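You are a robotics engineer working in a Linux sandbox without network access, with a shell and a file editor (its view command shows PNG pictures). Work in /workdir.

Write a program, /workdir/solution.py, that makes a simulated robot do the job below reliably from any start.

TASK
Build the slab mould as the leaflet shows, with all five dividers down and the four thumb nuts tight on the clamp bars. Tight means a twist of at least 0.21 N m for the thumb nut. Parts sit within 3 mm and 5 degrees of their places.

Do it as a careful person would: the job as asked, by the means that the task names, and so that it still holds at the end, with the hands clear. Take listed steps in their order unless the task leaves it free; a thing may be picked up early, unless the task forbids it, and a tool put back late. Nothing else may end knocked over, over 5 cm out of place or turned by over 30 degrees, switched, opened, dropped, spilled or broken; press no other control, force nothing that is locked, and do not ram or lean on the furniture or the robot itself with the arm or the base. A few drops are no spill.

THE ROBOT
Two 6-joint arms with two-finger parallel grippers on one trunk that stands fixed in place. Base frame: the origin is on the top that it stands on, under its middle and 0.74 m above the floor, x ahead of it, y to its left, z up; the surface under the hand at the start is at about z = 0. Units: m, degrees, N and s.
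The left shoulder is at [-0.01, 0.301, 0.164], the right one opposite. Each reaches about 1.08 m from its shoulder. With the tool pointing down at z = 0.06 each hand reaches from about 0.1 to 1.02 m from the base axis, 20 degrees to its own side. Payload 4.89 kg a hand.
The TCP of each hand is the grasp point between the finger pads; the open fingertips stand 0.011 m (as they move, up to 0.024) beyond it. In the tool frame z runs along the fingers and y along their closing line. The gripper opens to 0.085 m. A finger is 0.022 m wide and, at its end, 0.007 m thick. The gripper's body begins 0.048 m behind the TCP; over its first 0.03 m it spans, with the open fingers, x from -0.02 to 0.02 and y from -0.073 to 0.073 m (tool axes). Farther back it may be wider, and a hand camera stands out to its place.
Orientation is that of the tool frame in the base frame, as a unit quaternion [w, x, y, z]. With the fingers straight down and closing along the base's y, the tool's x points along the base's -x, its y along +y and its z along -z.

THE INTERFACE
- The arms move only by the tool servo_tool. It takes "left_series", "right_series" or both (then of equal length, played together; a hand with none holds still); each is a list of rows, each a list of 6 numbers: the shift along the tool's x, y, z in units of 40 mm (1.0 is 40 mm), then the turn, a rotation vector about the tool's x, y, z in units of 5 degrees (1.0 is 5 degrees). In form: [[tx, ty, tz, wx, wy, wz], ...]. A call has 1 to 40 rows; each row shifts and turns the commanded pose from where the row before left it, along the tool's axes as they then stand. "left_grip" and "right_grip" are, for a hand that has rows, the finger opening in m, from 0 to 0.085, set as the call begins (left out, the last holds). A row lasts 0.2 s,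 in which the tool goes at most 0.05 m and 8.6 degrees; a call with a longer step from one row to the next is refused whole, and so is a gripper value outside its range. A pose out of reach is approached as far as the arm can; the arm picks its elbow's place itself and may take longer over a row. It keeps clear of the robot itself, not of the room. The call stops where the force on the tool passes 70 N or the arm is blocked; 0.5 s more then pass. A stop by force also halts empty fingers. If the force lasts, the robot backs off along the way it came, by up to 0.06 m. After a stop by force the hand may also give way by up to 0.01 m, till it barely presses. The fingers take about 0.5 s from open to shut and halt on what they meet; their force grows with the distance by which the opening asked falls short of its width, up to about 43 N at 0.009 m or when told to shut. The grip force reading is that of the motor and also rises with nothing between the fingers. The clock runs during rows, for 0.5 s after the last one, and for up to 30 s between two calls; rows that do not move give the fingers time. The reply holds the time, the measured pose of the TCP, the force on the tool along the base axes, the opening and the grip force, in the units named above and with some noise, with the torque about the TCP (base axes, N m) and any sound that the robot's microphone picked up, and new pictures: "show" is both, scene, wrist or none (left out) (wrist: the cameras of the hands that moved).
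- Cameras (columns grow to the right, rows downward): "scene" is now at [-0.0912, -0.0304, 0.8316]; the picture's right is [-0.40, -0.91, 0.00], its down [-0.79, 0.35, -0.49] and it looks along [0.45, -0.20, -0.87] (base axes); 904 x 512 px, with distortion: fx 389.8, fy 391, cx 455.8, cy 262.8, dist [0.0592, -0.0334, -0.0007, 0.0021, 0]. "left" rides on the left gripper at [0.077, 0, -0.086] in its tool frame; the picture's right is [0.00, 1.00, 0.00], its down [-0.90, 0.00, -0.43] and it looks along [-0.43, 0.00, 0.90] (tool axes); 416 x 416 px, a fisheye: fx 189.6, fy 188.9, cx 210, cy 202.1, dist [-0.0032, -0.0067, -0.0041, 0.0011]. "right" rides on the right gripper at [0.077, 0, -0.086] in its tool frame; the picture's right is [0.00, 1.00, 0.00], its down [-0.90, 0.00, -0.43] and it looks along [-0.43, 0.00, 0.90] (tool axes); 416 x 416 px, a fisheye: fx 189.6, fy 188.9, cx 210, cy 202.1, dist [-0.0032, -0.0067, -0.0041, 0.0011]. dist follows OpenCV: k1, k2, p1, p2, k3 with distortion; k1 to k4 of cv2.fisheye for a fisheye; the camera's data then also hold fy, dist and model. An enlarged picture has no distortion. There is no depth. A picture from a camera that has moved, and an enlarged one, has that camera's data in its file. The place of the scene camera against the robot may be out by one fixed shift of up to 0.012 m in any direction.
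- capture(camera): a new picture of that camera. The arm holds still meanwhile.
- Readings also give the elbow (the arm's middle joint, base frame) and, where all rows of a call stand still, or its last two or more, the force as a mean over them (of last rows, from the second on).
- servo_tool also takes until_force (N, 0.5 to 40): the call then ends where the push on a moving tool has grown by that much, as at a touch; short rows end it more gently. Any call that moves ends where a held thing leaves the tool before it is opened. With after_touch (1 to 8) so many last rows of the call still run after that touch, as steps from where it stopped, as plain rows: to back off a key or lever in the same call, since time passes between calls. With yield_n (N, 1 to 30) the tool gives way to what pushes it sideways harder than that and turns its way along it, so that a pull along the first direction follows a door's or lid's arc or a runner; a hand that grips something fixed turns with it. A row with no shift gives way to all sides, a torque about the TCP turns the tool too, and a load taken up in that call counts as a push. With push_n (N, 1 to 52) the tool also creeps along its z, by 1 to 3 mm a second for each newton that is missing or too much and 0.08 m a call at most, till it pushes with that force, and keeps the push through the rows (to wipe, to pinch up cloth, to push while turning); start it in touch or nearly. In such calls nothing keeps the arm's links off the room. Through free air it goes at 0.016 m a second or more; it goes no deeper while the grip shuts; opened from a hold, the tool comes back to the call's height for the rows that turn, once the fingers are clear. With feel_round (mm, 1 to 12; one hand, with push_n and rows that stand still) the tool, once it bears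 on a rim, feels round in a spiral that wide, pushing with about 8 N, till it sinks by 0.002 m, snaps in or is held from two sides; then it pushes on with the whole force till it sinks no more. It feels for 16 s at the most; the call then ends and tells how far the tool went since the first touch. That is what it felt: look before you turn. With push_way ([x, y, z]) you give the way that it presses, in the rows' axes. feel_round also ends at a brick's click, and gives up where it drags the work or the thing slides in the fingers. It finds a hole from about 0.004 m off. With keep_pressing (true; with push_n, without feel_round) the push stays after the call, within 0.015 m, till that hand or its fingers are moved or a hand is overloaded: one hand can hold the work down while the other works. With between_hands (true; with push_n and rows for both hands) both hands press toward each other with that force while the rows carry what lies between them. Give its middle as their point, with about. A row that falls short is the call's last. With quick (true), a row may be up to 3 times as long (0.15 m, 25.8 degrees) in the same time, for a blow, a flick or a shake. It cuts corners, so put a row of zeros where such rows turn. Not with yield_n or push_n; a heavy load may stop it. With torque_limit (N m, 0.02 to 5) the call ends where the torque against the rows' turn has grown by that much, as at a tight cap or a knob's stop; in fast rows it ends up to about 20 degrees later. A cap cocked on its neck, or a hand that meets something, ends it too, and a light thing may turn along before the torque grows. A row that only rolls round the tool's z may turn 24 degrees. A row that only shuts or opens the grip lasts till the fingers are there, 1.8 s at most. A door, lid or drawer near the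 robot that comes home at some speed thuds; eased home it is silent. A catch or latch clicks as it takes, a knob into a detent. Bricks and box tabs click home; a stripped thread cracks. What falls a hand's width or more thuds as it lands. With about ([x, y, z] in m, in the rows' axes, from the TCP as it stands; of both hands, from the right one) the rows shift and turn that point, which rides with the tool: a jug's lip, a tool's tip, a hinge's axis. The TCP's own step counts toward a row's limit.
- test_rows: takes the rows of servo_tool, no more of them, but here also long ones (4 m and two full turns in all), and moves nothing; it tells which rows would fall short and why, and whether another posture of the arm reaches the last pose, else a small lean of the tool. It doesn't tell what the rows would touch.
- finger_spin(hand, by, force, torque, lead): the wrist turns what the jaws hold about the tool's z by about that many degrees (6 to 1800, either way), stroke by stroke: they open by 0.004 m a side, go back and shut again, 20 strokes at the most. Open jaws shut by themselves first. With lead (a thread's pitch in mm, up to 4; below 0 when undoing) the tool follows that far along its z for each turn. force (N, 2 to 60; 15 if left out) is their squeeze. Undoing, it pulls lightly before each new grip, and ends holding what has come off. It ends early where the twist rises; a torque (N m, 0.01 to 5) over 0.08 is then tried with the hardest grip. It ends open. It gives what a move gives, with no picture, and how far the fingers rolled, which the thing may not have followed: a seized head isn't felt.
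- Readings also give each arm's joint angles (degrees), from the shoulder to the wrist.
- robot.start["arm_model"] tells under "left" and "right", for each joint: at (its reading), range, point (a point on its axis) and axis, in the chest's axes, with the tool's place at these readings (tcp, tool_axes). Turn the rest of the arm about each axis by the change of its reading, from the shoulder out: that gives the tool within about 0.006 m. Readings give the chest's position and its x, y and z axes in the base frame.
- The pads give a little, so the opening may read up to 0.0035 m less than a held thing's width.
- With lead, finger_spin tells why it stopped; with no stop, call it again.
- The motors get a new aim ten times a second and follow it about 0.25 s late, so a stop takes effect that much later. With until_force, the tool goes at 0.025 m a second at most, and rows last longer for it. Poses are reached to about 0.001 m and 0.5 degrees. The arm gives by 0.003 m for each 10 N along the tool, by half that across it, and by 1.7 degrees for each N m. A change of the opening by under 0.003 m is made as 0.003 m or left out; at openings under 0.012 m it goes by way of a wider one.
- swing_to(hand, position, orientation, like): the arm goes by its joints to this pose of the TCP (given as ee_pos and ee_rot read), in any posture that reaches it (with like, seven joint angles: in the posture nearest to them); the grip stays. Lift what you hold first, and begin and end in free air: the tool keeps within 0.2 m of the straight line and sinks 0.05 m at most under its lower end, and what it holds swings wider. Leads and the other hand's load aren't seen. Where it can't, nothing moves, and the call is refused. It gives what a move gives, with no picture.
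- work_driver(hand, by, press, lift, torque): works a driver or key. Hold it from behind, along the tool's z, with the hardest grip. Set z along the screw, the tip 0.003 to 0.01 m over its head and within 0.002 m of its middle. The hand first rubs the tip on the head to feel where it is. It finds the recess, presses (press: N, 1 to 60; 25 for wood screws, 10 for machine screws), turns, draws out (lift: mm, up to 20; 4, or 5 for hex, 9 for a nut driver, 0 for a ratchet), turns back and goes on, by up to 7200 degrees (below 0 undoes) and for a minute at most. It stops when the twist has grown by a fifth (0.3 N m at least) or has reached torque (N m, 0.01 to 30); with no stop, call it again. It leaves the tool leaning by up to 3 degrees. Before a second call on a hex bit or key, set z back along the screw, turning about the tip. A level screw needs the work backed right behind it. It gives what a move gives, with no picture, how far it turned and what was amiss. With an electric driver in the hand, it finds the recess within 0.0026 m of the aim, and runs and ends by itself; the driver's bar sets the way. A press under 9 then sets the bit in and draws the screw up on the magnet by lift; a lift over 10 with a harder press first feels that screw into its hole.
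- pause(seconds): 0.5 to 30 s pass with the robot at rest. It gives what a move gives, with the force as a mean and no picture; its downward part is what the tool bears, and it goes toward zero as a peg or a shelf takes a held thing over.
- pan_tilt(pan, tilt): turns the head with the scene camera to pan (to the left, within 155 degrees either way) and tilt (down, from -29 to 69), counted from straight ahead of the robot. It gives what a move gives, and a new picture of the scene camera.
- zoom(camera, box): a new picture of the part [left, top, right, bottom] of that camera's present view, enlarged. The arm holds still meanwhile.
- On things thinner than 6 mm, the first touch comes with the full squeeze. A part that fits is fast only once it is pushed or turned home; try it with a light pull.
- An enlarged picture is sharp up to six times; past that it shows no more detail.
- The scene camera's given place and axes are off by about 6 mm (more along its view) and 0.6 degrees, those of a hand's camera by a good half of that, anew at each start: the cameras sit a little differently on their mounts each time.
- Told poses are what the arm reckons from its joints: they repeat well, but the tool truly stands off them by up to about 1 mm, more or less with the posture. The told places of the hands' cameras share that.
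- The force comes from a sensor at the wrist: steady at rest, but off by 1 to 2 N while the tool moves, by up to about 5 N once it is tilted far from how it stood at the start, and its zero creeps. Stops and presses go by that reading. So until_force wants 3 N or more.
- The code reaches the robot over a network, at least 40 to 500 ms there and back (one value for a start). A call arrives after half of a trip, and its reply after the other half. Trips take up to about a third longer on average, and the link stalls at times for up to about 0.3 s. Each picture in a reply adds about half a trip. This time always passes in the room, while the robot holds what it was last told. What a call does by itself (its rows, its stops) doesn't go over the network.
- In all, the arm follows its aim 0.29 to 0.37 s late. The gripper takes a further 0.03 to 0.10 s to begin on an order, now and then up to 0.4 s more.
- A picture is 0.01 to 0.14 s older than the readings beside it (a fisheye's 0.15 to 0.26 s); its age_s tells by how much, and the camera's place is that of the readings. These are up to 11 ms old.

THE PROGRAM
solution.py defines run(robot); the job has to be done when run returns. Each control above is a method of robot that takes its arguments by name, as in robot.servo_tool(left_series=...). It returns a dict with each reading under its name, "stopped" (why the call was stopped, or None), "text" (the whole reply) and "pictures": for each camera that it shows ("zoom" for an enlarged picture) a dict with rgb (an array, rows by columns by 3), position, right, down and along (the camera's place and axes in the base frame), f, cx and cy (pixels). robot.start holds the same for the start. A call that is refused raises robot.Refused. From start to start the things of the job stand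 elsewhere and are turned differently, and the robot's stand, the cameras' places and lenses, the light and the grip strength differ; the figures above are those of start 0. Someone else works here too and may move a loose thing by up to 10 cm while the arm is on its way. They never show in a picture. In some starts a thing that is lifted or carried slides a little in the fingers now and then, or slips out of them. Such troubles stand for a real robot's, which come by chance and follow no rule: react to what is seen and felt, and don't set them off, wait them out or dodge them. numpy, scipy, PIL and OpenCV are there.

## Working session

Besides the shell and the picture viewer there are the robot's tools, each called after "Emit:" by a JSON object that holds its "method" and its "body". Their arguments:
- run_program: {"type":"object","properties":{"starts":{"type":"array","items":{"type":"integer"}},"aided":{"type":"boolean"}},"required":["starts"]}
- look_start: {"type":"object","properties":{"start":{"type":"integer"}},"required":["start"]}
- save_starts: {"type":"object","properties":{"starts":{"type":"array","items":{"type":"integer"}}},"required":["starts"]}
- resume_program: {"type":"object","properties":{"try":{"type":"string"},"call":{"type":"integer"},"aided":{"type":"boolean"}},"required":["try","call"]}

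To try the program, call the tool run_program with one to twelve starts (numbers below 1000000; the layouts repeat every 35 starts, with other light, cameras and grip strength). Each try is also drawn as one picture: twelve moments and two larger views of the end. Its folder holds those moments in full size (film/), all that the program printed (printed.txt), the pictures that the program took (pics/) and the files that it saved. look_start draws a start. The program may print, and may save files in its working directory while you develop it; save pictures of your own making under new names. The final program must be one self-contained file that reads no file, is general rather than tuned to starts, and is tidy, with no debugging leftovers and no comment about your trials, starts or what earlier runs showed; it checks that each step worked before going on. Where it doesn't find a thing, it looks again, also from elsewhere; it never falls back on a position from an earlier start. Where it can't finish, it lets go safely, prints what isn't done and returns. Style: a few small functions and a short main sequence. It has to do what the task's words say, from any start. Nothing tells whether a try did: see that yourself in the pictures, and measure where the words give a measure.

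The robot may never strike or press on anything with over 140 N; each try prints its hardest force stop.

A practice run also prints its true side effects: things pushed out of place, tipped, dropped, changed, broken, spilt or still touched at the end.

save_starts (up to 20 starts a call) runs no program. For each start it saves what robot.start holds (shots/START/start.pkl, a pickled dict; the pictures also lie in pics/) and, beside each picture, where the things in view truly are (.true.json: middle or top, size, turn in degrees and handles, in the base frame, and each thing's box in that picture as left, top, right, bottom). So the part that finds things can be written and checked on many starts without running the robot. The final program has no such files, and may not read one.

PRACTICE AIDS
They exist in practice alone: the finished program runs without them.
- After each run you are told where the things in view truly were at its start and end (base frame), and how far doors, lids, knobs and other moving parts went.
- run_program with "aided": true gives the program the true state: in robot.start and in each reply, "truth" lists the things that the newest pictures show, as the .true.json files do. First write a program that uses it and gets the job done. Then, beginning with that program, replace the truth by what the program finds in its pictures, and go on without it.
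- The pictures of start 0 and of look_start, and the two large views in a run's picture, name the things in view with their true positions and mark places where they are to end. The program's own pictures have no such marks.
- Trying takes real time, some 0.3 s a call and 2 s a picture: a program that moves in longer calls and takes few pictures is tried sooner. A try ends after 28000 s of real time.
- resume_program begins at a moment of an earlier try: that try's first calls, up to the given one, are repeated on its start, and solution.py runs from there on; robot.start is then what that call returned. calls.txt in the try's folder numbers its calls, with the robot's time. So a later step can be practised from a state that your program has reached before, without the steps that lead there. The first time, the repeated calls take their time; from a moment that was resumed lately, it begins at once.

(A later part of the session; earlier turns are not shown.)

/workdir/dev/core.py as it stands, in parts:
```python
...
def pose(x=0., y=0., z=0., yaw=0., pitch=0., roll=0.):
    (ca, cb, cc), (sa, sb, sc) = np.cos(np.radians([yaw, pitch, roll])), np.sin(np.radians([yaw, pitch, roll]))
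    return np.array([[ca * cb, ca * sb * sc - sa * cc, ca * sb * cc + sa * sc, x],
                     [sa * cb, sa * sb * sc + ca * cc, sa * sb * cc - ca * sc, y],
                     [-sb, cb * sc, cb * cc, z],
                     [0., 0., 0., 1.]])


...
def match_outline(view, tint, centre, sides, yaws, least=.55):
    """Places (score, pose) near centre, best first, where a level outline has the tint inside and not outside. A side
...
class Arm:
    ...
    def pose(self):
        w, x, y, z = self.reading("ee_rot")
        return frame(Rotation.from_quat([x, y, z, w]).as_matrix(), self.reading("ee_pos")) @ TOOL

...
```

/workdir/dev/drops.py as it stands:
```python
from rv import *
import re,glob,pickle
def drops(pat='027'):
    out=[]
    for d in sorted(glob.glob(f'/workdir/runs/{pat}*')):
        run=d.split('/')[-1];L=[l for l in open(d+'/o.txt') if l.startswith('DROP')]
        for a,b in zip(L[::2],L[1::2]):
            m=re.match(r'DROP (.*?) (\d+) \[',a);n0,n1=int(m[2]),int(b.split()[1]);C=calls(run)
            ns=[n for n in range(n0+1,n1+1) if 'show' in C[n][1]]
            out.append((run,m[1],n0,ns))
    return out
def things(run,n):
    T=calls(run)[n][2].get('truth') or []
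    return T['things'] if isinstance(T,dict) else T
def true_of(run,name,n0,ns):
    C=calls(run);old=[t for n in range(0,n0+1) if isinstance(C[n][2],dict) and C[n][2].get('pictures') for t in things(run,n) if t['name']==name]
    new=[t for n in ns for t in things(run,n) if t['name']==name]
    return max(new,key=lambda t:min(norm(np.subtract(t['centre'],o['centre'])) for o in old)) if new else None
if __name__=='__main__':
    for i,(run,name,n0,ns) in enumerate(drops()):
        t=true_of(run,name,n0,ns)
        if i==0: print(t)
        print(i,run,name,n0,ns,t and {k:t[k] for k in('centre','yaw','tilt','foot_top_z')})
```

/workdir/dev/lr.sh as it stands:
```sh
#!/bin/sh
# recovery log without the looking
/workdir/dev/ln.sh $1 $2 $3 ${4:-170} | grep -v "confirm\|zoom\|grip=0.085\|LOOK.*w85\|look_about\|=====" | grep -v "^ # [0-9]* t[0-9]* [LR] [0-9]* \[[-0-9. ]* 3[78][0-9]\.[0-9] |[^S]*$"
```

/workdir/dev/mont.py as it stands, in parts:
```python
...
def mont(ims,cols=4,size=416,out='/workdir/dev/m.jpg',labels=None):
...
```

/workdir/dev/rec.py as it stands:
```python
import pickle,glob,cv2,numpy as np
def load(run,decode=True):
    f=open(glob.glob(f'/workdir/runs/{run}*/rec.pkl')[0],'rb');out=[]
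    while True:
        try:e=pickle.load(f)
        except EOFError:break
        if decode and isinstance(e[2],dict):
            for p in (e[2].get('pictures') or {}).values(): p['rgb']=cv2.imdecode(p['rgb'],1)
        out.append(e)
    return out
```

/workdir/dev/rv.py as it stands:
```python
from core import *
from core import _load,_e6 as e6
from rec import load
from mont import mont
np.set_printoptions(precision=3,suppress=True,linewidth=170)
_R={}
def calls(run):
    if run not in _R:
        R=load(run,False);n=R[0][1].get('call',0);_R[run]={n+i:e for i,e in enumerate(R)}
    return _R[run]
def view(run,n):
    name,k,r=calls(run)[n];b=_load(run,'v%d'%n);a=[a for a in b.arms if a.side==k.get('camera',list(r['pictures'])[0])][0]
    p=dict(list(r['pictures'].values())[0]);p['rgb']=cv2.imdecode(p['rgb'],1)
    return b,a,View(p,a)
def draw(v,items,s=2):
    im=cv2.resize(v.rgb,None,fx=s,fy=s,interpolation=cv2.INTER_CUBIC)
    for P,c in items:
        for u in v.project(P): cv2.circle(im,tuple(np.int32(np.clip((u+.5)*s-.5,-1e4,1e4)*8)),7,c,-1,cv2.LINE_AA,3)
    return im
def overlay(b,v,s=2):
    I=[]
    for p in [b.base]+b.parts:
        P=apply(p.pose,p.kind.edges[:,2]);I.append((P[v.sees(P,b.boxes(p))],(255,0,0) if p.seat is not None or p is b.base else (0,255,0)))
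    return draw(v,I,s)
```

```bash
cd /workdir && grep -n "STOP" runs/032_start13/o.txt | grep -v "STOP touch" | cut -c1-220; dev/lr.sh 032_start13 345 999 200 | grep -v "no free way" | head -90; cat dev/mont.py dev/n1.py dev/f1.py; cd dev; python3 -c "
from rv import *
C=calls('032_start13')
ims=[view('032_start13',n)[2].rgb for n in range(45,66) if C[n][2].get('pictures')]
print(len(ims),[i.shape for i in ims])
ims=[cv2.resize(i,(416,416)) for i in ims[:12]]
while len(ims)<12: ims.append(ims[0]*0)
cv2.imwrite('m.jpg',np.vstack([np.hstack(ims[i:i+4]) for i in (0,4,8)])[...,::-1])
"
```

```text
556:   # 356 t514 R 5  [583.4 -399.6 120.0 | -15.3 26.2 -0.1] F -0.5 1.2 0.7 M -0.15 -0.13 0.06 w29.6 STOP the arm was blocked (hand on something outside) EXTRA {'the right wrist leant on something, up to 89 N': '', 'har
570:   # 365 t527 R 8 grip=0.085 [701.3 -405.3 236.5 | -10.2 -5.4 -2.4] F 0.2 0.5 0.4 M -0.01 0.08 -0.01 w85.2 STOP the force on the tool passed its limit at 97 N (the readings are from  EXTRA {'hardest press of base, tr
579:   # 368 t533 R 10 grip=0.085 [694.5 -430.5 240.3 | -17.7 0.1 -0.1] F -1.7 -0.2 -0.9 M 0.05 -0.12 0.03 w85.2 STOP the force on the tool passed its limit at 70 N (the readings are from  EXTRA {'hardest press of base, 
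594:   # 377 t546 R 8 grip=0.085 [701.4 -421.8 236.8 | -11.1 -6.2 -2.3] F 0.1 -0.2 -0.2 M 0.08 0.07 0.02 w85.2 STOP the force on the tool passed its limit at 82 N (the readings are from  EXTRA {'hardest press of base, tr
606:   # 382 t553 R 2 grip=0.085 [691.7 -404.1 240.5 | 41.5 0.8 0.1] F -1.6 -1.1 0.0 M 0.1 -0.01 -0.11 w85.2 STOP the force on the tool passed its limit at 70 N (the readings are from  EXTRA {'hardest press of base, trun
770:   # 414 t603 R 2 grip=0.085 [508.2 -458.6 222.0 | -25.9 -0.5 0.5] F 0.5 1.0 0.4 M -0.09 0.08 0.02 w85.2 STOP the arm was blocked EXTRA {'the right forearm leant on something, up to 27 N': '', 'hardest press of base,
 cands 0.35[ 210. -303. 25.] t0 0.29[ 211. -303. 25.] t0 0.24[ 205. -273. 25.] t0 0.21[ 201. -271. 29.] t0 0.19[ 199. -279. 13.] t0
 cands 0.38[ 203. -296. 22.] t89 0.37[ 222. -307. 21.] t90 0.36[ 210. -302. 32.] t180 0.36[ 223. -305. 18.] t91 0.35[ 217. -314. 19.] t89
!! TROUBLE a fallen thumb nut is not to be seen
> back_off
> inspect grip 0.1 right thumb nut[604.0 -369.9 0 | 0 0 0] hand[0.0 0 29.0 | -15.0 0 0] o44
 # 346 t496 R 15 grip=0.06 [605.4 -369.2 114.1 | -14.9 0.2 0] F 0.4 -0.2 0.7 M 0.05 0.03 0.02 w60.4 
 # 347 t497 R 1 LOOK [605.1 -369.3 114.4 | -14.8 0.1 0] F 0.35 -0.12 0.8 M 0.04 0.08 0.01 w60.4 
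> take grip 0.1 right thumb nut[606.4 -371.4 0 | 0 0 0] hand[0.0 0 29.0 | -15.0 0 0] o44
 # 348 t498 R 2 grip=0.044 [607.5 -370.5 69.5 | -14.8 0.1 0] F 0.1 0 0.4 M 0.01 0.03 0.01 w44.4 
 # 349 t501 R 1 until_force=6 [607.5 -370.6 29.1 | -14.8 0.1 0] F 0.2 -0.2 0.7 M 0.05 0.03 0.01 w44.4 
 # 350 t502 R 1 LOOK [607.5 -370.6 29.2 | -14.8 0.1 0] F 0.24 -0.28 0.56 M 0.08 0.04 0 w44.4 
 # 351 t503 R 1 grip=0.0 [607.5 -370.6 29.1 | -14.8 0.1 0] F 0.23 -0.3 0.54 M 0.1 0.03 0.01 w29.6 
 # 352 t504 R 1 LOOK [607.5 -370.6 29.2 | -14.8 0.1 0] F 0.21 -0.3 0.56 M 0.09 0.01 0.01 w29.6 
 # 353 t508 R 2 until_force=12 [607.0 -370.0 114.3 | -14.8 0.1 0] F 0.1 -0.3 0 M 0.05 0.01 0 w29.6 
 # 354 t509 R 1 LOOK [607.0 -370.0 114.3 | -14.8 0.1 0] F 0 -0.36 -0.05 M 0.07 -0.01 0.01 w29.6 
HELD {'name': 'thumb nut', 'centre': [0.606, -0.369, 0.094], 'size': [0.03, 0.03, 0.017], 'yaw': 174.0, 'tilt': 1, 'foot_top_z': [0.085, 0.103]} [607.2 -369.5 85.1 | -14.8 0.1 0]
 # 355 t511 R 3 [599.7 -401.1 154.1 | -14.8 -0.1 0] F 0.4 0.1 0.4 M -0.01 0.06 0.01 w29.6 
 # 356 t514 R 5 [583.4 -399.6 120.0 | -15.3 26.2 -0.1] F -0.5 1.2 0.7 M -0.15 -0.13 0.06 w29.6 STOP the arm was blocked (hand on something outside) EXTRA {'the right wrist leant on something, up to 89
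 # 357 t515 R 1 grip=0.05 [583.5 -399.6 120.0 | -15.3 26.2 -0.1] F -0.59 0.96 0.71 M -0.1 -0.12 0.04 w50.4 EXTRA {'hardest press of base, trunk or arm so far': '83 N'}
 # 358 t516 R 2 [583.2 -399.6 180.3 | -15.3 26.2 -0.1] F -0.8 1.4 -0.2 M -0.18 -0.09 0.08 w50.4 EXTRA {'hardest press of base, trunk or arm so far': '83 N'}
> recover thumb nut[600.0 -400.0 0 | -15.0 0 0]
!! TROUBLE the right arm was stopped on its way (stopped in row 8 (right hand): the force on the tool passed its limit at 97 N (the readings are from after the stop); the commanded pose is now the mea
> back_off
> recover thumb nut[600.0 -400.0 0 | -15.0 0 0]
!! TROUBLE the right arm was stopped on its way (stopped in row 10 (right hand): the force on the tool passed its limit at 70 N (the readings are from after the stop); the commanded pose is now the me
> back_off
> recover thumb nut[600.0 -400.0 0 | -15.0 0 0]
!! TROUBLE the right arm was stopped on its way (stopped in row 8 (right hand): the force on the tool passed its limit at 82 N (the readings are from after the stop); the commanded pose is now the mea
> back_off
> recover thumb nut[600.0 -400.0 0 | -15.0 0 0]
!! TROUBLE the right arm was stopped on its way (stopped in row 2 (right hand): the force on the tool passed its limit at 70 N (the readings are from after the stop); the commanded pose is now the mea
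> back_off
> recover thumb nut[600.0 -400.0 0 | -15.0 0 0]
 # 384 t555 R 1 LOOK [698.6 -399.4 239.2 | 36.4 -2.1 -1.3] F -47.94 -11.28 1.36 M 0.26 -1.98 -3.03 w83.2 EXTRA {'hardest press of base, trunk or arm so far': '83 N'}
 cands 0.53[ 522. -465. 13.] t0 0.52[ 521. -466. 9.] t0 0.51[ 522. -467. 17.] t0 0.51[ 521. -465. 9.] t0 0.51[ 521. -466. 13.] t0
 cands 0.50[ 522. -466. 9.] t0 0.50[ 521. -465. 9.] t0 0.48[ 520. -467. 9.] t0
 cands 0.68[ 530. -464. 14.] t91 0.64[ 510. -466. 15.] t85 0.56[ 519. -465. 23.] t178 0.54[ 512. -463. 15.] t87 0.53[ 527. -476. 10.] t90
 found thumb nut [17. 30. 30.] False [519.8 -464.3 -1.2 | -178.3 1.4 0]
TRUE {'name': 'thumb nut', 'centre': [0.522, -0.464, 0.014], 'size': [0.03, 0.03, 0.017], 'yaw': -85.0, 'tilt': 90, 'foot_top_z': [-0.006, 0.033]}
> drag_clear thumb nut[519.8 -464.3 -1.2 | -178.3 1.4 0]
!! TROUBLE no grip on a fallen thumb nut
> back_off
> recover thumb nut[519.8 -464.3 -1.2 | -178.3 1.4 0]
 cands 0.49[ 520. -466. 13.] t0 0.49[ 521. -465. 9.] t0 0.48[ 519. -467. 13.] t0 0.28[ 370. -293. 33.] t0 0.27[ 371. -295. 33.] t0
 cands 0.44[ 522. -466. 13.] t0 0.43[ 521. -465. 13.] t0
 cands 0.91[ 531. -464. 14.] t90 0.91[ 531. -464. 14.] t90 0.73[ 510. -466. 14.] t89 0.72[ 510. -466. 14.] t89 0.70[ 519. -466. 1.] t1
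 found thumb nut [17. 30. 30.] False [520.4 -464.8 -1.0 | -175.3 -0.2 0]
TRUE {'name': 'thumb nut', 'centre': [0.522, -0.464, 0.014], 'size': [0.03, 0.03, 0.017], 'yaw': -85.0, 'tilt': 90, 'foot_top_z': [-0.006, 0.033]}
> drag_clear thumb nut[520.4 -464.8 -1.0 | -175.3 -0.2 0]
!! TROUBLE no grip on a fallen thumb nut
> back_off
> recover thumb nut[520.4 -464.8 -1.0 | -175.3 -0.2 0]
!! TROUBLE the right arm was stopped on its way (stopped in row 2 (right hand): the arm was blocked; the commanded pose is now the measured one)
> back_off
> recover thumb nut[520.4 -464.8 -1.0 | -175.3 -0.2 0]
 cands 0.52[ 522. -465. 13.] t0 0.52[ 521. -467. 13.] t0 0.52[ 521. -468. 9.] t0 0.51[ 522. -468. 17.] t0 0.32[ 373. -355. 13.] t0
 cands 0.43[ 519. -466. 13.] t0 0.42[ 522. -465. 13.] t0
 cands 0.83[ 531. -463. 13.] t89 0.76[ 509. -465. 13.] t91 0.55[ 510. -461. 10.] t89 0.55[ 519. -464. 25.] t179 0.49[ 524. -457. 17.] t91
 found thumb nut [17. 30. 30.] False [519.8 -464.0 -1.9 | -174.5 -0.6 0]
TRUE {'name': 'thumb nut', 'centre': [0.522, -0.464, 0.014], 'size': [0.03, 0.03, 0.017], 'yaw': -85.0, 'tilt': 90, 'foot_top_z': [-0.006, 0.033]}
> drag_clear thumb nut[519.8 -464.0 -1.9 | -174.5 -0.6 0]
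!! TROUBLE no grip on a fallen thumb nut
> back_off
END t 626.5 cpu 62
import sys,pickle,cv2,numpy as np
def mont(ims,cols=4,size=416,out='/workdir/dev/m.jpg',labels=None):
    T=[]
    for i,im in enumerate(ims):
        s=size/max(im.shape[:2]); im=cv2.resize(im,None,fx=s,fy=s,interpolation=cv2.INTER_AREA if s<1 else cv2.INTER_CUBIC) if abs(s-1)>1e-6 else im.copy()
        if im.ndim==2: im=np.dstack([im]*3)
        c=np.zeros((size,size,3),np.uint8);c[:im.shape[0],:im.shape[1]]=im[:size,:size]
        cv2.putText(c,str(labels[i] if labels is not None else i),(3,16),0,.5,(255,0,0),2);T.append(c)
    while len(T)%cols:T.append(np.zeros_like(T[0]))
    cv2.imwrite(out,np.vstack([np.hstack(T[i:i+cols]) for i in range(0,len(T),cols)])[...,::-1],[cv2.IMWRITE_JPEG_QUALITY,92])
if __name__=='__main__':
    import glob
    run=glob.glob(f'/workdir/runs/{sys.argv[1]}*')[0]
    idx=eval(sys.argv[2]); cols=int(sys.argv[3]) if len(sys.argv)>3 else 4; size=int(sys.argv[4]) if len(sys.argv)>4 else 416
    idx=[i for i in idx if glob.glob(f'{run}/pics/{i:03d}_*.png')]
    mont([cv2.imread(glob.glob(f'{run}/pics/{i:03d}_*.png')[0])[...,::-1] for i in idx],cols,size,labels=list(idx))
from drops import *
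import sys
run=sys.argv[1];C=calls(run);ims=[];lab=[]
for n in C:
    if C[n][0]=='zoom':
        b,a,v=view(run,n);ims.append(np.uint8(255*(v.rgb[48:368,48:368]/255)**.5));lab.append(n)
mont(ims[:24],6,266,labels=lab)
from drops import *
import sys,time,core
D=drops()
for i in range(30):
    run,name,n0,ns=D[i]
    if 'nut' not in name: continue
    t=true_of(*D[i]);V=[view(run,n) for n in ns];b=V[-1][0];V=[v for _,_,v in V]
    t0=time.time();F=sorted(dark_lumps(V,b.boxes()),key=lambda f:-f[0]);K=[]
    for s,T in F:
        if all(gap(T,S)[0]>.025 for S in [S for _,S in K]+[p.pose for p in b.parts if p.kind is NUT]): K.append((s,T))
    print(i,t['tilt'],*['%.2f%s'%(s,((T[:3,3]-t['centre'])*1e3).round()) for s,T in K[:4]],'%.1fs'%(time.time()-t0))
12 [(416, 416, 3), (416, 416, 3), (416, 416, 3), (416, 416, 3), (416, 416, 3), (416, 416, 3), (416, 416, 3), (416, 416, 3), (416, 416, 3), (416, 416, 3), (416, 416, 3), (416, 416, 3)]
```

View /workdir/dev/m.jpg

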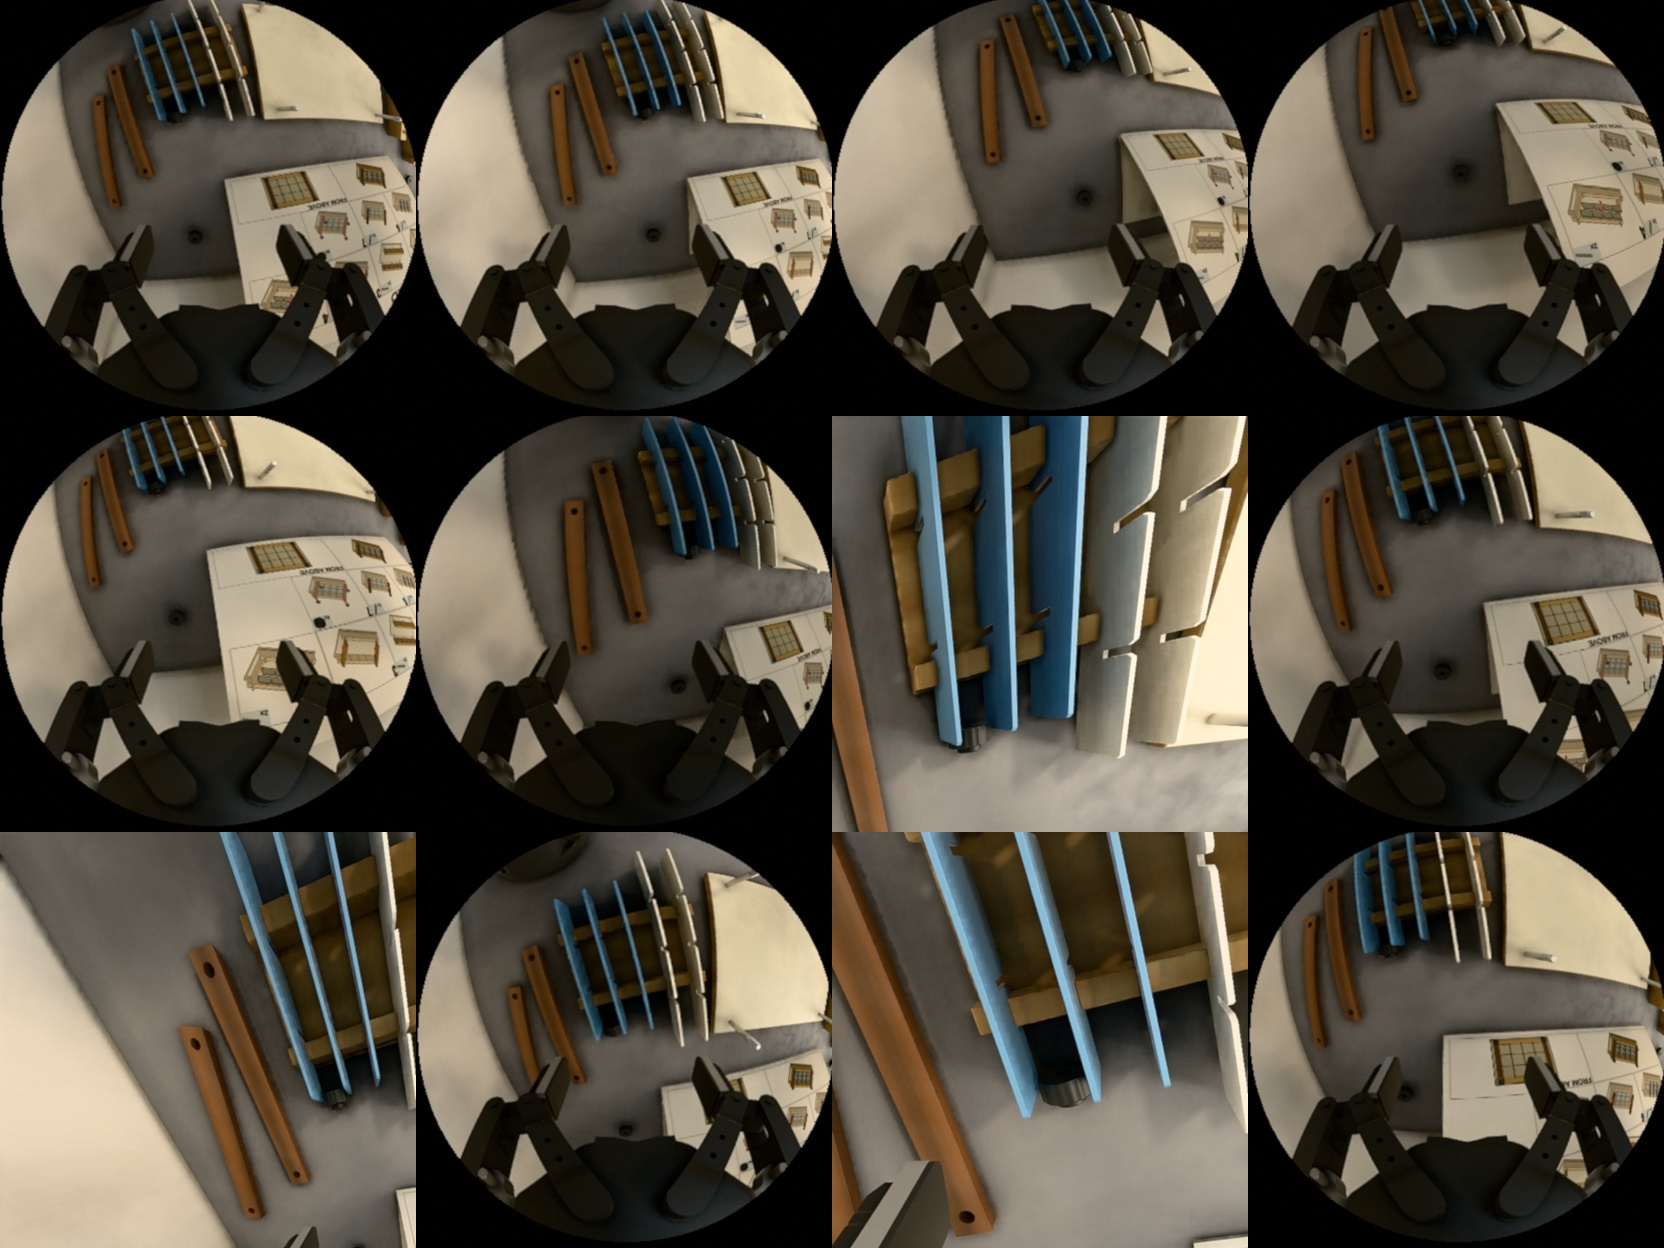

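```bash
cd /workdir && grep -h "room\| base" runs/02[4-7]*/o.txt | cut -c1-220; grep -c . runs/027_start13/o.txt; sed -n 556,612p runs/032_start13/o.txt | grep -v confirm | cut -c1-330; cat dev/rooms.py
```

```text
  room [597.4 -59.2 130.0 | -1.0 30.0 -0.0] [692.4 -60.9 130.0 | -1.0 -8.7 0.0] [1240.0 0.0 0.0 | 0.0 0.0 0.0] [0.0 -1094.7 0.0 | 0.0 0.0 0.0]
  base [298.5 -67.7 0.0 | 8.0 0.0 0.0] clutter 1245
  room [583.4 -59.5 130.0 | -1.0 30.0 -0.0] [678.4 -61.2 130.0 | -1.0 -8.7 0.0] [1240.0 0.0 0.0 | 0.0 0.0 0.0] [0.0 -1094.5 0.0 | 0.0 0.0 0.0]
  base [223.9 -83.3 0.0 | 2.1 0.0 0.0] clutter 2374
  room [583.4 -59.5 130.0 | -1.0 30.0 -0.0] [678.4 -61.2 130.0 | -1.0 -8.7 0.0] [1240.0 0.0 0.0 | 0.0 0.0 0.0] [0.0 -1094.5 0.0 | 0.0 0.0 0.0]
  base [247.1 -84.3 0.0 | 0.5 0.0 0.0] clutter 2115
  room [587.9 -53.6 130.0 | 1.0 30.0 0.0] [682.9 -52.0 130.0 | 1.0 -8.7 -0.0] [1240.0 0.0 0.0 | 0.0 0.0 0.0] [0.0 -1093.2 0.0 | 0.0 0.0 0.0]
  base [305.7 -47.9 0.0 | -85.2 0.0 0.0] clutter 2132
  room [587.9 -53.6 130.0 | 1.0 30.0 0.0] [682.9 -52.0 130.0 | 1.0 -8.7 -0.0] [1240.0 0.0 0.0 | 0.0 0.0 0.0] [0.0 -1093.2 0.0 | 0.0 0.0 0.0]
  base [306.3 -48.7 0.0 | -85.3 0.0 0.0] clutter 2286
  room [587.9 -53.6 130.0 | 1.0 30.0 0.0] [682.9 -52.0 130.0 | 1.0 -8.7 -0.0] [1240.0 0.0 0.0 | 0.0 0.0 0.0] [0.0 -1093.2 0.0 | 0.0 0.0 0.0]
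  base [306.1 -48.6 0.0 | -84.9 0.0 0.0] clutter 2439
  room [587.9 -53.6 130.0 | 1.0 30.0 0.0] [682.9 -52.0 130.0 | 1.0 -8.7 -0.0] [1240.0 0.0 0.0 | 0.0 0.0 0.0] [0.0 -1093.2 0.0 | 0.0 0.0 0.0]
  base [306.1 -48.6 0.0 | -84.9 0.0 0.0] clutter 2391
  room [587.9 -53.6 130.0 | 1.0 30.0 0.0] [682.9 -52.0 130.0 | 1.0 -8.7 -0.0] [1240.0 0.0 0.0 | 0.0 0.0 0.0] [0.0 -1093.2 0.0 | 0.0 0.0 0.0]
  base [303.3 -47.7 0.0 | -85.0 0.0 0.0] clutter 2785
  room [596.1 -403.6 130.0 | 3.0 30.0 0.0] [691.0 -398.6 130.0 | 3.0 -8.7 0.0] [1242.0 0.0 0.0 | 0.0 0.0 0.0] [0.0 -1440.7 0.0 | 0.0 0.0 0.0]
  base [289.7 -397.5 0.0 | -7.5 0.0 0.0] clutter 2289
  room [585.4 -59.6 130.0 | -1.0 30.0 -0.0] [680.4 -61.3 130.0 | -1.0 -8.7 0.0] [1240.0 0.0 0.0 | 0.0 0.0 0.0] [0.0 -1092.7 0.0 | 0.0 0.0 0.0]
  base [223.8 -83.3 0.0 | 2.2 0.0 0.0] clutter 2381
    if make_room(bench, awkward) or awkward and relay(bench, plan.grip.part):
  File "solution.py", line 1199, in make_room
  room [564.4 -79.6 130.0 | 1.0 30.0 0.0] [659.4 -77.9 130.0 | 1.0 -8.7 -0.0] [1520.0 0.0 0.0 | 0.0 0.0 0.0] [0.0 -1094.5 0.0 | 0.0 0.0 0.0]
  base [283.6 -58.6 0.0 | -91.3 0.0 0.0] clutter 2533
  room [564.4 -79.6 130.0 | 1.0 30.0 0.0] [659.4 -77.9 130.0 | 1.0 -8.7 -0.0] [1520.0 0.0 0.0 | 0.0 0.0 0.0] [0.0 -1094.5 0.0 | 0.0 0.0 0.0]
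  base [284.3 -58.8 0.0 | -91.0 0.0 0.0] clutter 2423
  room [564.4 -79.6 130.0 | 1.0 30.0 0.0] [659.4 -77.9 130.0 | 1.0 -8.7 -0.0] [1520.0 0.0 0.0 | 0.0 0.0 0.0] [0.0 -1094.5 0.0 | 0.0 0.0 0.0]
  base [284.3 -58.8 0.0 | -91.0 0.0 0.0] clutter 3117
  room [564.4 -79.6 130.0 | 1.0 30.0 0.0] [659.4 -77.9 130.0 | 1.0 -8.7 -0.0] [1520.0 0.0 0.0 | 0.0 0.0 0.0] [0.0 -1094.5 0.0 | 0.0 0.0 0.0]
  base [284.3 -58.8 0.0 | -91.0 0.0 0.0] clutter 3121
  room [564.4 -79.6 130.0 | 1.0 30.0 0.0] [659.4 -77.9 130.0 | 1.0 -8.7 -0.0] [1520.0 0.0 0.0 | 0.0 0.0 0.0] [0.0 -1094.5 0.0 | 0.0 0.0 0.0]
  base [284.3 -58.8 0.0 | -91.0 0.0 0.0] clutter 2842
  room [591.0 -53.8 130.0 | 0.0 30.0 0.0] [686.0 -53.8 130.0 | 0.0 -8.7 0.0] [1240.0 0.0 0.0 | 0.0 0.0 0.0] [0.0 -1093.1 0.0 | 0.0 0.0 0.0]
  base [305.6 -48.0 0.0 | -85.3 0.0 0.0] clutter 2179
  room [545.0 -331.0 130.0 | 2.0 30.0 -0.0] [640.0 -327.7 130.0 | 2.0 -8.7 0.0] [1194.0 0.0 0.0 | 0.0 0.0 0.0] [0.0 -1339.2 0.0 | 0.0 0.0 0.0]
  base [264.1 -278.4 0.0 | -89.9 0.0 0.0] clutter 2794
    if make_room(bench, awkward) or awkward and relay(bench, plan.grip.part):
  File "solution.py", line 1199, in make_room
  room [599.5 -502.4 130.0 | -2.0 30.0 0.0] [694.4 -505.7 130.0 | -2.0 -8.7 0.0] [1244.0 0.0 0.0 | 0.0 0.0 0.0] [0.0 -1487.7 0.0 | 0.0 0.0 0.0]
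  base [313.7 -432.6 0.0 | -87.2 0.0 0.0] clutter 1799
    if make_room(bench, awkward) or awkward and relay(bench, plan.grip.part):
  File "solution.py", line 1199, in make_room
  room [583.4 -59.0 130.0 | -1.0 30.0 -0.0] [678.4 -60.7 130.0 | -1.0 -8.7 0.0] [1240.0 0.0 0.0 | 0.0 0.0 0.0] [0.0 -1094.5 0.0 | 0.0 0.0 0.0]
  base [223.9 -83.3 0.0 | 2.2 0.0 0.0] clutter 2377
  room [583.4 -59.0 130.0 | -1.0 30.0 -0.0] [678.4 -60.7 130.0 | -1.0 -8.7 0.0] [1240.0 0.0 0.0 | 0.0 0.0 0.0] [0.0 -1094.5 0.0 | 0.0 0.0 0.0]
  base [247.4 -85.3 0.0 | 0.1 0.0 0.0] clutter 3188
  room [583.4 -59.0 130.0 | -1.0 30.0 -0.0] [678.4 -60.7 130.0 | -1.0 -8.7 0.0] [1240.0 0.0 0.0 | 0.0 0.0 0.0] [0.0 -1094.5 0.0 | 0.0 0.0 0.0]
  base [247.4 -85.3 0.0 | 0.1 0.0 0.0] clutter 2891
  room [583.4 -59.0 130.0 | -1.0 30.0 -0.0] [678.4 -60.7 130.0 | -1.0 -8.7 0.0] [1240.0 0.0 0.0 | 0.0 0.0 0.0] [0.0 -1094.5 0.0 | 0.0 0.0 0.0]
  base [247.4 -85.3 0.0 | 0.1 0.0 0.0] clutter 3054
  room [583.4 -59.0 130.0 | -1.0 30.0 -0.0] [678.4 -60.7 130.0 | -1.0 -8.7 0.0] [1240.0 0.0 0.0 | 0.0 0.0 0.0] [0.0 -1094.5 0.0 | 0.0 0.0 0.0]
  base [247.4 -85.3 0.0 | 0.1 0.0 0.0] clutter 2764
  room [591.0 -54.3 130.0 | 0.0 30.0 0.0] [686.0 -54.3 130.0 | 0.0 -8.7 0.0] [1240.0 0.0 0.0 | 0.0 0.0 0.0] [0.0 -1093.6 0.0 | 0.0 0.0 0.0]
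  base [305.7 -48.2 0.0 | -85.5 0.0 0.0] clutter 2113
  room [591.0 -348.6 130.0 | 0.0 30.0 0.0] [686.0 -348.6 130.0 | 0.0 -8.7 0.0] [1242.0 0.0 0.0 | 0.0 0.0 0.0] [0.0 -1391.7 0.0 | 0.0 0.0 0.0]
  base [364.7 -348.6 0.0 | -90.5 0.0 0.0] clutter 2558
  room [545.0 -331.1 130.0 | 2.0 30.0 -0.0] [640.0 -327.8 130.0 | 2.0 -8.7 0.0] [1194.0 0.0 0.0 | 0.0 0.0 0.0] [0.0 -1340.8 0.0 | 0.0 0.0 0.0]
  base [264.0 -278.5 0.0 | -89.9 0.0 0.0] clutter 2856
  room [564.4 -79.7 130.0 | 1.0 30.0 0.0] [659.4 -78.0 130.0 | 1.0 -8.7 -0.0] [1520.0 0.0 0.0 | 0.0 0.0 0.0] [0.0 -1094.4 0.0 | 0.0 0.0 0.0]
  base [283.9 -58.7 0.0 | -91.5 0.0 0.0] clutter 2539
  room [595.6 -399.4 130.0 | 2.0 30.0 -0.0] [690.6 -396.1 130.0 | 2.0 -8.7 0.0] [1242.0 0.0 0.0 | 0.0 0.0 0.0] [0.0 -1390.2 0.0 | 0.0 0.0 0.0]
  base [342.6 -338.8 0.0 | 1.5 0.0 0.0] clutter 2109
  room [595.5 -100.4 130.0 | -2.0 30.0 0.0] [690.5 -103.7 130.0 | -2.0 -8.7 0.0] [1240.0 0.0 0.0 | 0.0 0.0 0.0] [0.0 -1094.0 0.0 | 0.0 0.0 0.0]
  base [309.6 -60.4 0.0 | -4.9 0.0 0.0] clutter 1988
  room [591.4 -101.3 130.0 | 1.0 30.0 0.0] [686.4 -99.7 130.0 | 1.0 -8.7 -0.0] [1242.0 0.0 0.0 | 0.0 0.0 0.0] [0.0 -1192.7 0.0 | 0.0 0.0 0.0]
  base [315.2 -152.3 0.0 | 87.3 0.0 0.0] clutter 2051
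363
   # 356 t514 R 5  [583.4 -399.6 120.0 | -15.3 26.2 -0.1] F -0.5 1.2 0.7 M -0.15 -0.13 0.06 w29.6 STOP the arm was blocked (hand on something outside) EXTRA {'the right wrist leant on something, up to 89 N': '', 'hardest press of base, trunk or arm so far': '83 N'}
   # 357 t515 R 1 grip=0.05 [583.5 -399.6 120.0 | -15.3 26.2 -0.1] F -0.59 0.96 0.71 M -0.1 -0.12 0.04 w50.4  EXTRA {'hardest press of base, trunk or arm so far': '83 N'}
   # 358 t516 R 2  [583.2 -399.6 180.3 | -15.3 26.2 -0.1] F -0.8 1.4 -0.2 M -0.18 -0.09 0.08 w50.4  EXTRA {'hardest press of base, trunk or arm so far': '83 N'}
===== thumb nut call 358 t 516.0 cpu 52
> recover thumb nut[600.0 -400.0 0.0 | -15.0 0.0 0.0]
> look_about [600.0 -400.0 0.0 | -15.0 0.0 0.0] 0.240 5
   # 359 t518 R 4 grip=0.085 [596.1 -374.1 240.4 | -17.9 -0.1 0.0] F 0.2 -0.3 0.0 M 0.06 0.02 0.0 w85.2  EXTRA {'hardest press of base, trunk or arm so far': '83 N'}
   # 360 t519 R 1 LOOK [596.0 -374.1 240.4 | -17.9 -0.1 0.0] F 0.23 -0.41 0.31 M 0.1 -0.01 0.01 w85.2  EXTRA {'hardest press of base, trunk or arm so far': '83 N'}
!! TROUBLE the right arm has no free way
   # 361 t521 R 8 grip=0.085 [583.5 -404.1 239.8 | 42.1 0.0 -0.1] F 0.4 -0.2 0.7 M 0.03 0.09 0.01 w85.2  EXTRA {'hardest press of base, trunk or arm so far': '83 N'}
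   # 362 t522 R 1 LOOK [583.4 -404.2 239.6 | 41.9 0.0 0.0] F 0.46 0.04 0.62 M 0.02 0.1 0.0 w85.2  EXTRA {'hardest press of base, trunk or arm so far': '83 N'}
!! TROUBLE the right arm has no free way
   # 363 t523 R 2 grip=0.085 [668.1 -431.5 239.9 | 42.1 0.1 0.1] F 0.0 0.1 0.5 M 0.0 -0.02 0.02 w85.2  EXTRA {'hardest press of base, trunk or arm so far': '83 N'}
   # 364 t524 R 1 LOOK [667.6 -431.3 239.7 | 41.9 0.0 0.0] F -0.03 -0.07 0.63 M 0.06 -0.02 0.01 w85.2  EXTRA {'hardest press of base, trunk or arm so far': '83 N'}
   # 365 t527 R 8 grip=0.085 [701.3 -405.3 236.5 | -10.2 -5.4 -2.4] F 0.2 0.5 0.4 M -0.01 0.08 -0.01 w85.2 STOP the force on the tool passed its limit at 97 N (the readings are from  EXTRA {'hardest press of base, trunk or arm so far': '83 N'}
!! TROUBLE the right arm was stopped on its way (stopped in row 8 (right hand): the force on the tool passed its limit at 97 N (the readings are from after the stop); the commanded pose is now the measured one)
> back_off
===== thumb nut call 365 t 526.8 cpu 52
> recover thumb nut[600.0 -400.0 0.0 | -15.0 0.0 0.0]
> look_about [600.0 -400.0 0.0 | -15.0 0.0 0.0] 0.240 5
!! TROUBLE the right arm has no free way
   # 366 t529 R 7 grip=0.085 [657.6 -432.5 241.0 | 41.7 0.3 1.7] F 0.2 0.0 0.5 M 0.03 0.04 0.01 w85.2  EXTRA {'hardest press of base, trunk or arm so far': '83 N'}
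   # 367 t530 R 1 LOOK [657.6 -432.4 241.0 | 41.6 0.5 1.8] F 0.35 0.04 0.35 M 0.03 0.04 0.01 w85.2  EXTRA {'hardest press of base, trunk or arm so far': '83 N'}
   # 368 t533 R 10 grip=0.085 [694.5 -430.5 240.3 | -17.7 0.1 -0.1] F -1.7 -0.2 -0.9 M 0.05 -0.12 0.03 w85.2 STOP the force on the tool passed its limit at 70 N (the readings are from  EXTRA {'hardest press of base, trunk or arm so far': '83 N'}
!! TROUBLE the right arm was stopped on its way (stopped in row 10 (right hand): the force on the tool passed its limit at 70 N (the readings are from after the stop); the commanded pose is now the measured one)
> back_off
===== thumb nut call 368 t 532.9 cpu 53
> recover thumb nut[600.0 -400.0 0.0 | -15.0 0.0 0.0]
> look_about [600.0 -400.0 0.0 | -15.0 0.0 0.0] 0.240 5
   # 369 t534 R 2 grip=0.085 [696.0 -355.8 240.9 | -18.2 -0.9 0.7] F -6.4 -4.4 1.1 M 0.41 -0.55 -0.23 w85.2  EXTRA {'hardest press of base, trunk or arm so far': '83 N'}
   # 370 t535 R 1 LOOK [695.9 -355.8 241.0 | -18.2 -0.8 0.7] F -6.89 -4.22 1.38 M 0.39 -0.57 -0.2 w85.2  EXTRA {'hardest press of base, trunk or arm so far': '83 N'}
   # 371 t536 R 2 grip=0.085 [611.1 -360.8 240.6 | -17.8 0.9 -0.6] F 0.5 -0.1 0.6 M 0.03 0.07 0.0 w85.2  EXTRA {'hardest press of base, trunk or arm so far': '83 N'}
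   # 372 t537 R 1 LOOK [610.3 -360.8 240.8 | -17.8 1.2 -0.6] F 0.49 -0.06 0.43 M 0.03 0.09 0.0 w85.2  EXTRA {'hardest press of base, trunk or arm so far': '83 N'}
   # 373 t539 R 2 grip=0.085 [587.7 -446.0 240.7 | -17.8 -0.2 0.3] F 0.4 0.1 0.1 M -0.01 0.08 0.01 w85.2  EXTRA {'hardest press of base, trunk or arm so far': '83 N'}
   # 374 t540 R 1 LOOK [587.9 -445.7 240.5 | -17.8 -0.1 0.0] F 0.43 0.21 0.23 M -0.01 0.05 0.01 w85.2  EXTRA {'hardest press of base, trunk or arm so far': '83 N'}
!! TROUBLE the right arm has no free way
   # 375 t542 R 8 grip=0.085 [650.0 -434.0 240.0 | 42.5 0.1 0.0] F 0.2 -0.1 0.4 M 0.02 0.03 0.02 w85.2  EXTRA {'hardest press of base, trunk or arm so far': '83 N'}
   # 376 t543 R 1 LOOK [650.0 -434.2 240.1 | 42.3 0.0 -0.1] F 0.17 -0.07 0.48 M 0.04 0.03 0.01 w85.2  EXTRA {'hardest press of base, trunk or arm so far': '83 N'}
   # 377 t546 R 8 grip=0.085 [701.4 -421.8 236.8 | -11.1 -6.2 -2.3] F 0.1 -0.2 -0.2 M 0.08 0.07 0.02 w85.2 STOP the force on the tool passed its limit at 82 N (the readings are from  EXTRA {'hardest press of base, trunk or arm so far': '83 N'}
!! TROUBLE the right arm was stopped on its way (stopped in row 8 (right hand): the force on the tool passed its limit at 82 N (the readings are from after the stop); the commanded pose is now the measured one)
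> back_off
===== thumb nut call 377 t 545.5 cpu 53
> recover thumb nut[600.0 -400.0 0.0 | -15.0 0.0 0.0]
> look_about [600.0 -400.0 0.0 | -15.0 0.0 0.0] 0.240 5
   # 378 t547 R 3 grip=0.085 [583.6 -435.4 244.0 | -18.2 1.7 0.3] F 0.8 0.0 0.5 M 0.02 0.13 0.01 w85.2  EXTRA {'hardest press of base, trunk or arm so far': '83 N'}
   # 379 t548 R 1 LOOK [583.5 -435.3 243.9 | -18.2 1.9 0.2] F 0.93 0.19 0.45 M -0.02 0.14 0.02 w85.2  EXTRA {'hardest press of base, trunk or arm so far': '83 N'}
!! TROUBLE the right arm has no free way
   # 380 t550 R 8 grip=0.085 [639.7 -434.7 239.7 | 41.9 0.3 0.2] F -0.1 0.1 0.4 M 0.0 -0.01 0.0 w85.2  EXTRA {'hardest press of base, trunk or arm so far': '83 N'}
   # 381 t551 R 1 LOOK [639.6 -435.1 239.7 | 41.8 0.3 0.2] F -0.25 0.11 0.5 M 0.0 -0.03 0.01 w85.2  EXTRA {'hardest press of base, trunk or arm so far': '83 N'}
!! TROUBLE the right arm has no free way
   # 382 t553 R 2 grip=0.085 [691.7 -404.1 240.5 | 41.5 0.8 0.1] F -1.6 -1.1 0.0 M 0.1 -0.01 -0.11 w85.2 STOP the force on the tool passed its limit at 70 N (the readings are from  EXTRA {'hardest press of base, trunk or arm so far': '83 N'}
!! TROUBLE the right arm was stopped on its way (stopped in row 2 (right hand): the force on the tool passed its limit at 70 N (the readings are from after the stop); the commanded pose is now the measured one)
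> back_off
===== thumb nut call 382 t 552.8 cpu 53
> recover thumb nut[600.0 -400.0 0.0 | -15.0 0.0 0.0]
> look_about [600.0 -400.0 0.0 | -15.0 0.0 0.0] 0.240 5
!! TROUBLE the right arm has no free way
from core import *
from core import _e6 as e6
from layouts import truth
import pickle
class R: pass
out={}
for s in range(35):
    r=R();r.start=pickle.load(open(f'/workdir/shots/{s}/start.pkl','rb'))
    b=Bench(r);T=truth(s)
    t=[t for t in T if 'base' in t['name']][0];B=pose(*t['centre'][:2],0,t['yaw'])
    views=[View(r.start['pictures'][a.side],a) for a in b.arms]
    room=find_room(views,B);out[s]=room
    from collections import Counter
    c=Counter(t['name'] for t in T)
    print(s,e6(B),*[(np.round(T[:2,3]*1e3).astype(int).tolist()) for T,_ in room],sum(c.values()), dict(c) if s==0 else '')
pickle.dump(out,open('rooms.pkl','wb'))
print(truth(0)[:3])
```

```bash
cd /workdir/dev && cat > w1.py <<'E'
from rv import *
import glob,sys
def first_views(run):
    C=calls(run);ns=[]
    for n in sorted(C):
        if n and 'show' in C[n][1]:
            r=C[n][2];side=list(r['pictures'])[0]
            if r[side+'_ee_pos'][2]<.37: break
            ns.append(n)
    return [view(run,n)[2] for n in ns]
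RUNS='024_start11 024_start4 025_start8 026_start12 026_start2 026_start27 026_start5 027_start13 027_start16 027_start22 027_start7'.split()
if __name__=='__main__':
  for run in RUNS:
    V=first_views(run)
    far=[(round(T[0,3]*1e3),round(s,2)) for v in V for s,T in match_outline(v,'pale',pose(.6,v.told[1,3]),[(0,0,0,1,.25,1)],[0],.7) if T[0,3]>.64]
    right=[(round(T[1,3]*1e3),round(s,2)) for v in V for s,T in match_outline(v,'pale',pose(.35,v.told[1,3]-.3),[(0,0,1,-1,.5,1)],[0],.7)]
    from collections import Counter
    print(run,len(V),Counter(round(x,-1) for x,s in far),Counter(round(x,-1) for x,s in right))
    if run=='027_start13': mont([v.rgb for v in V],4)
E
python3 w1.py
```

```text
024_start11 9 Counter({750: 2}) Counter({-590: 4, -600: 3, 140: 3, 400: 1, -580: 1})
024_start4 10 Counter({750: 15}) Counter({-930: 4, 50: 1, -190: 1, -200: 1, 0: 1, -170: 1, -940: 1})
025_start8 10 Counter({750: 12}) Counter({-290: 4, -980: 3, -300: 2, 540: 1})
026_start12 9 Counter({740: 3}) Counter({-590: 7, -600: 3, 150: 2, 400: 1})
026_start2 9 Counter({740: 1}) Counter({-590: 6, -570: 2, 170: 2, 400: 1})
026_start27 11 Counter({740: 8, 730: 2}) Counter({-890: 5, -140: 4, -900: 4, 0: 2, 540: 1})
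026_start5 10 Counter({690: 12, 1020: 1}) Counter({-840: 4, -130: 3, -850: 1})
027_start13 9 Counter({730: 6, 1020: 1, 740: 1}) Counter({-590: 5, -580: 2, 400: 1})
027_start16 11 Counter({740: 12, 730: 1}) Counter({-890: 6, -180: 3, 120: 1, 0: 1, -900: 1})
027_start22 9 Counter({740: 6}) Counter({-590: 6, 110: 3, -580: 1, 400: 1})
027_start7 10 Counter({740: 7, 730: 1}) Counter({-690: 7, 100: 3, -700: 2, 110: 1})
```

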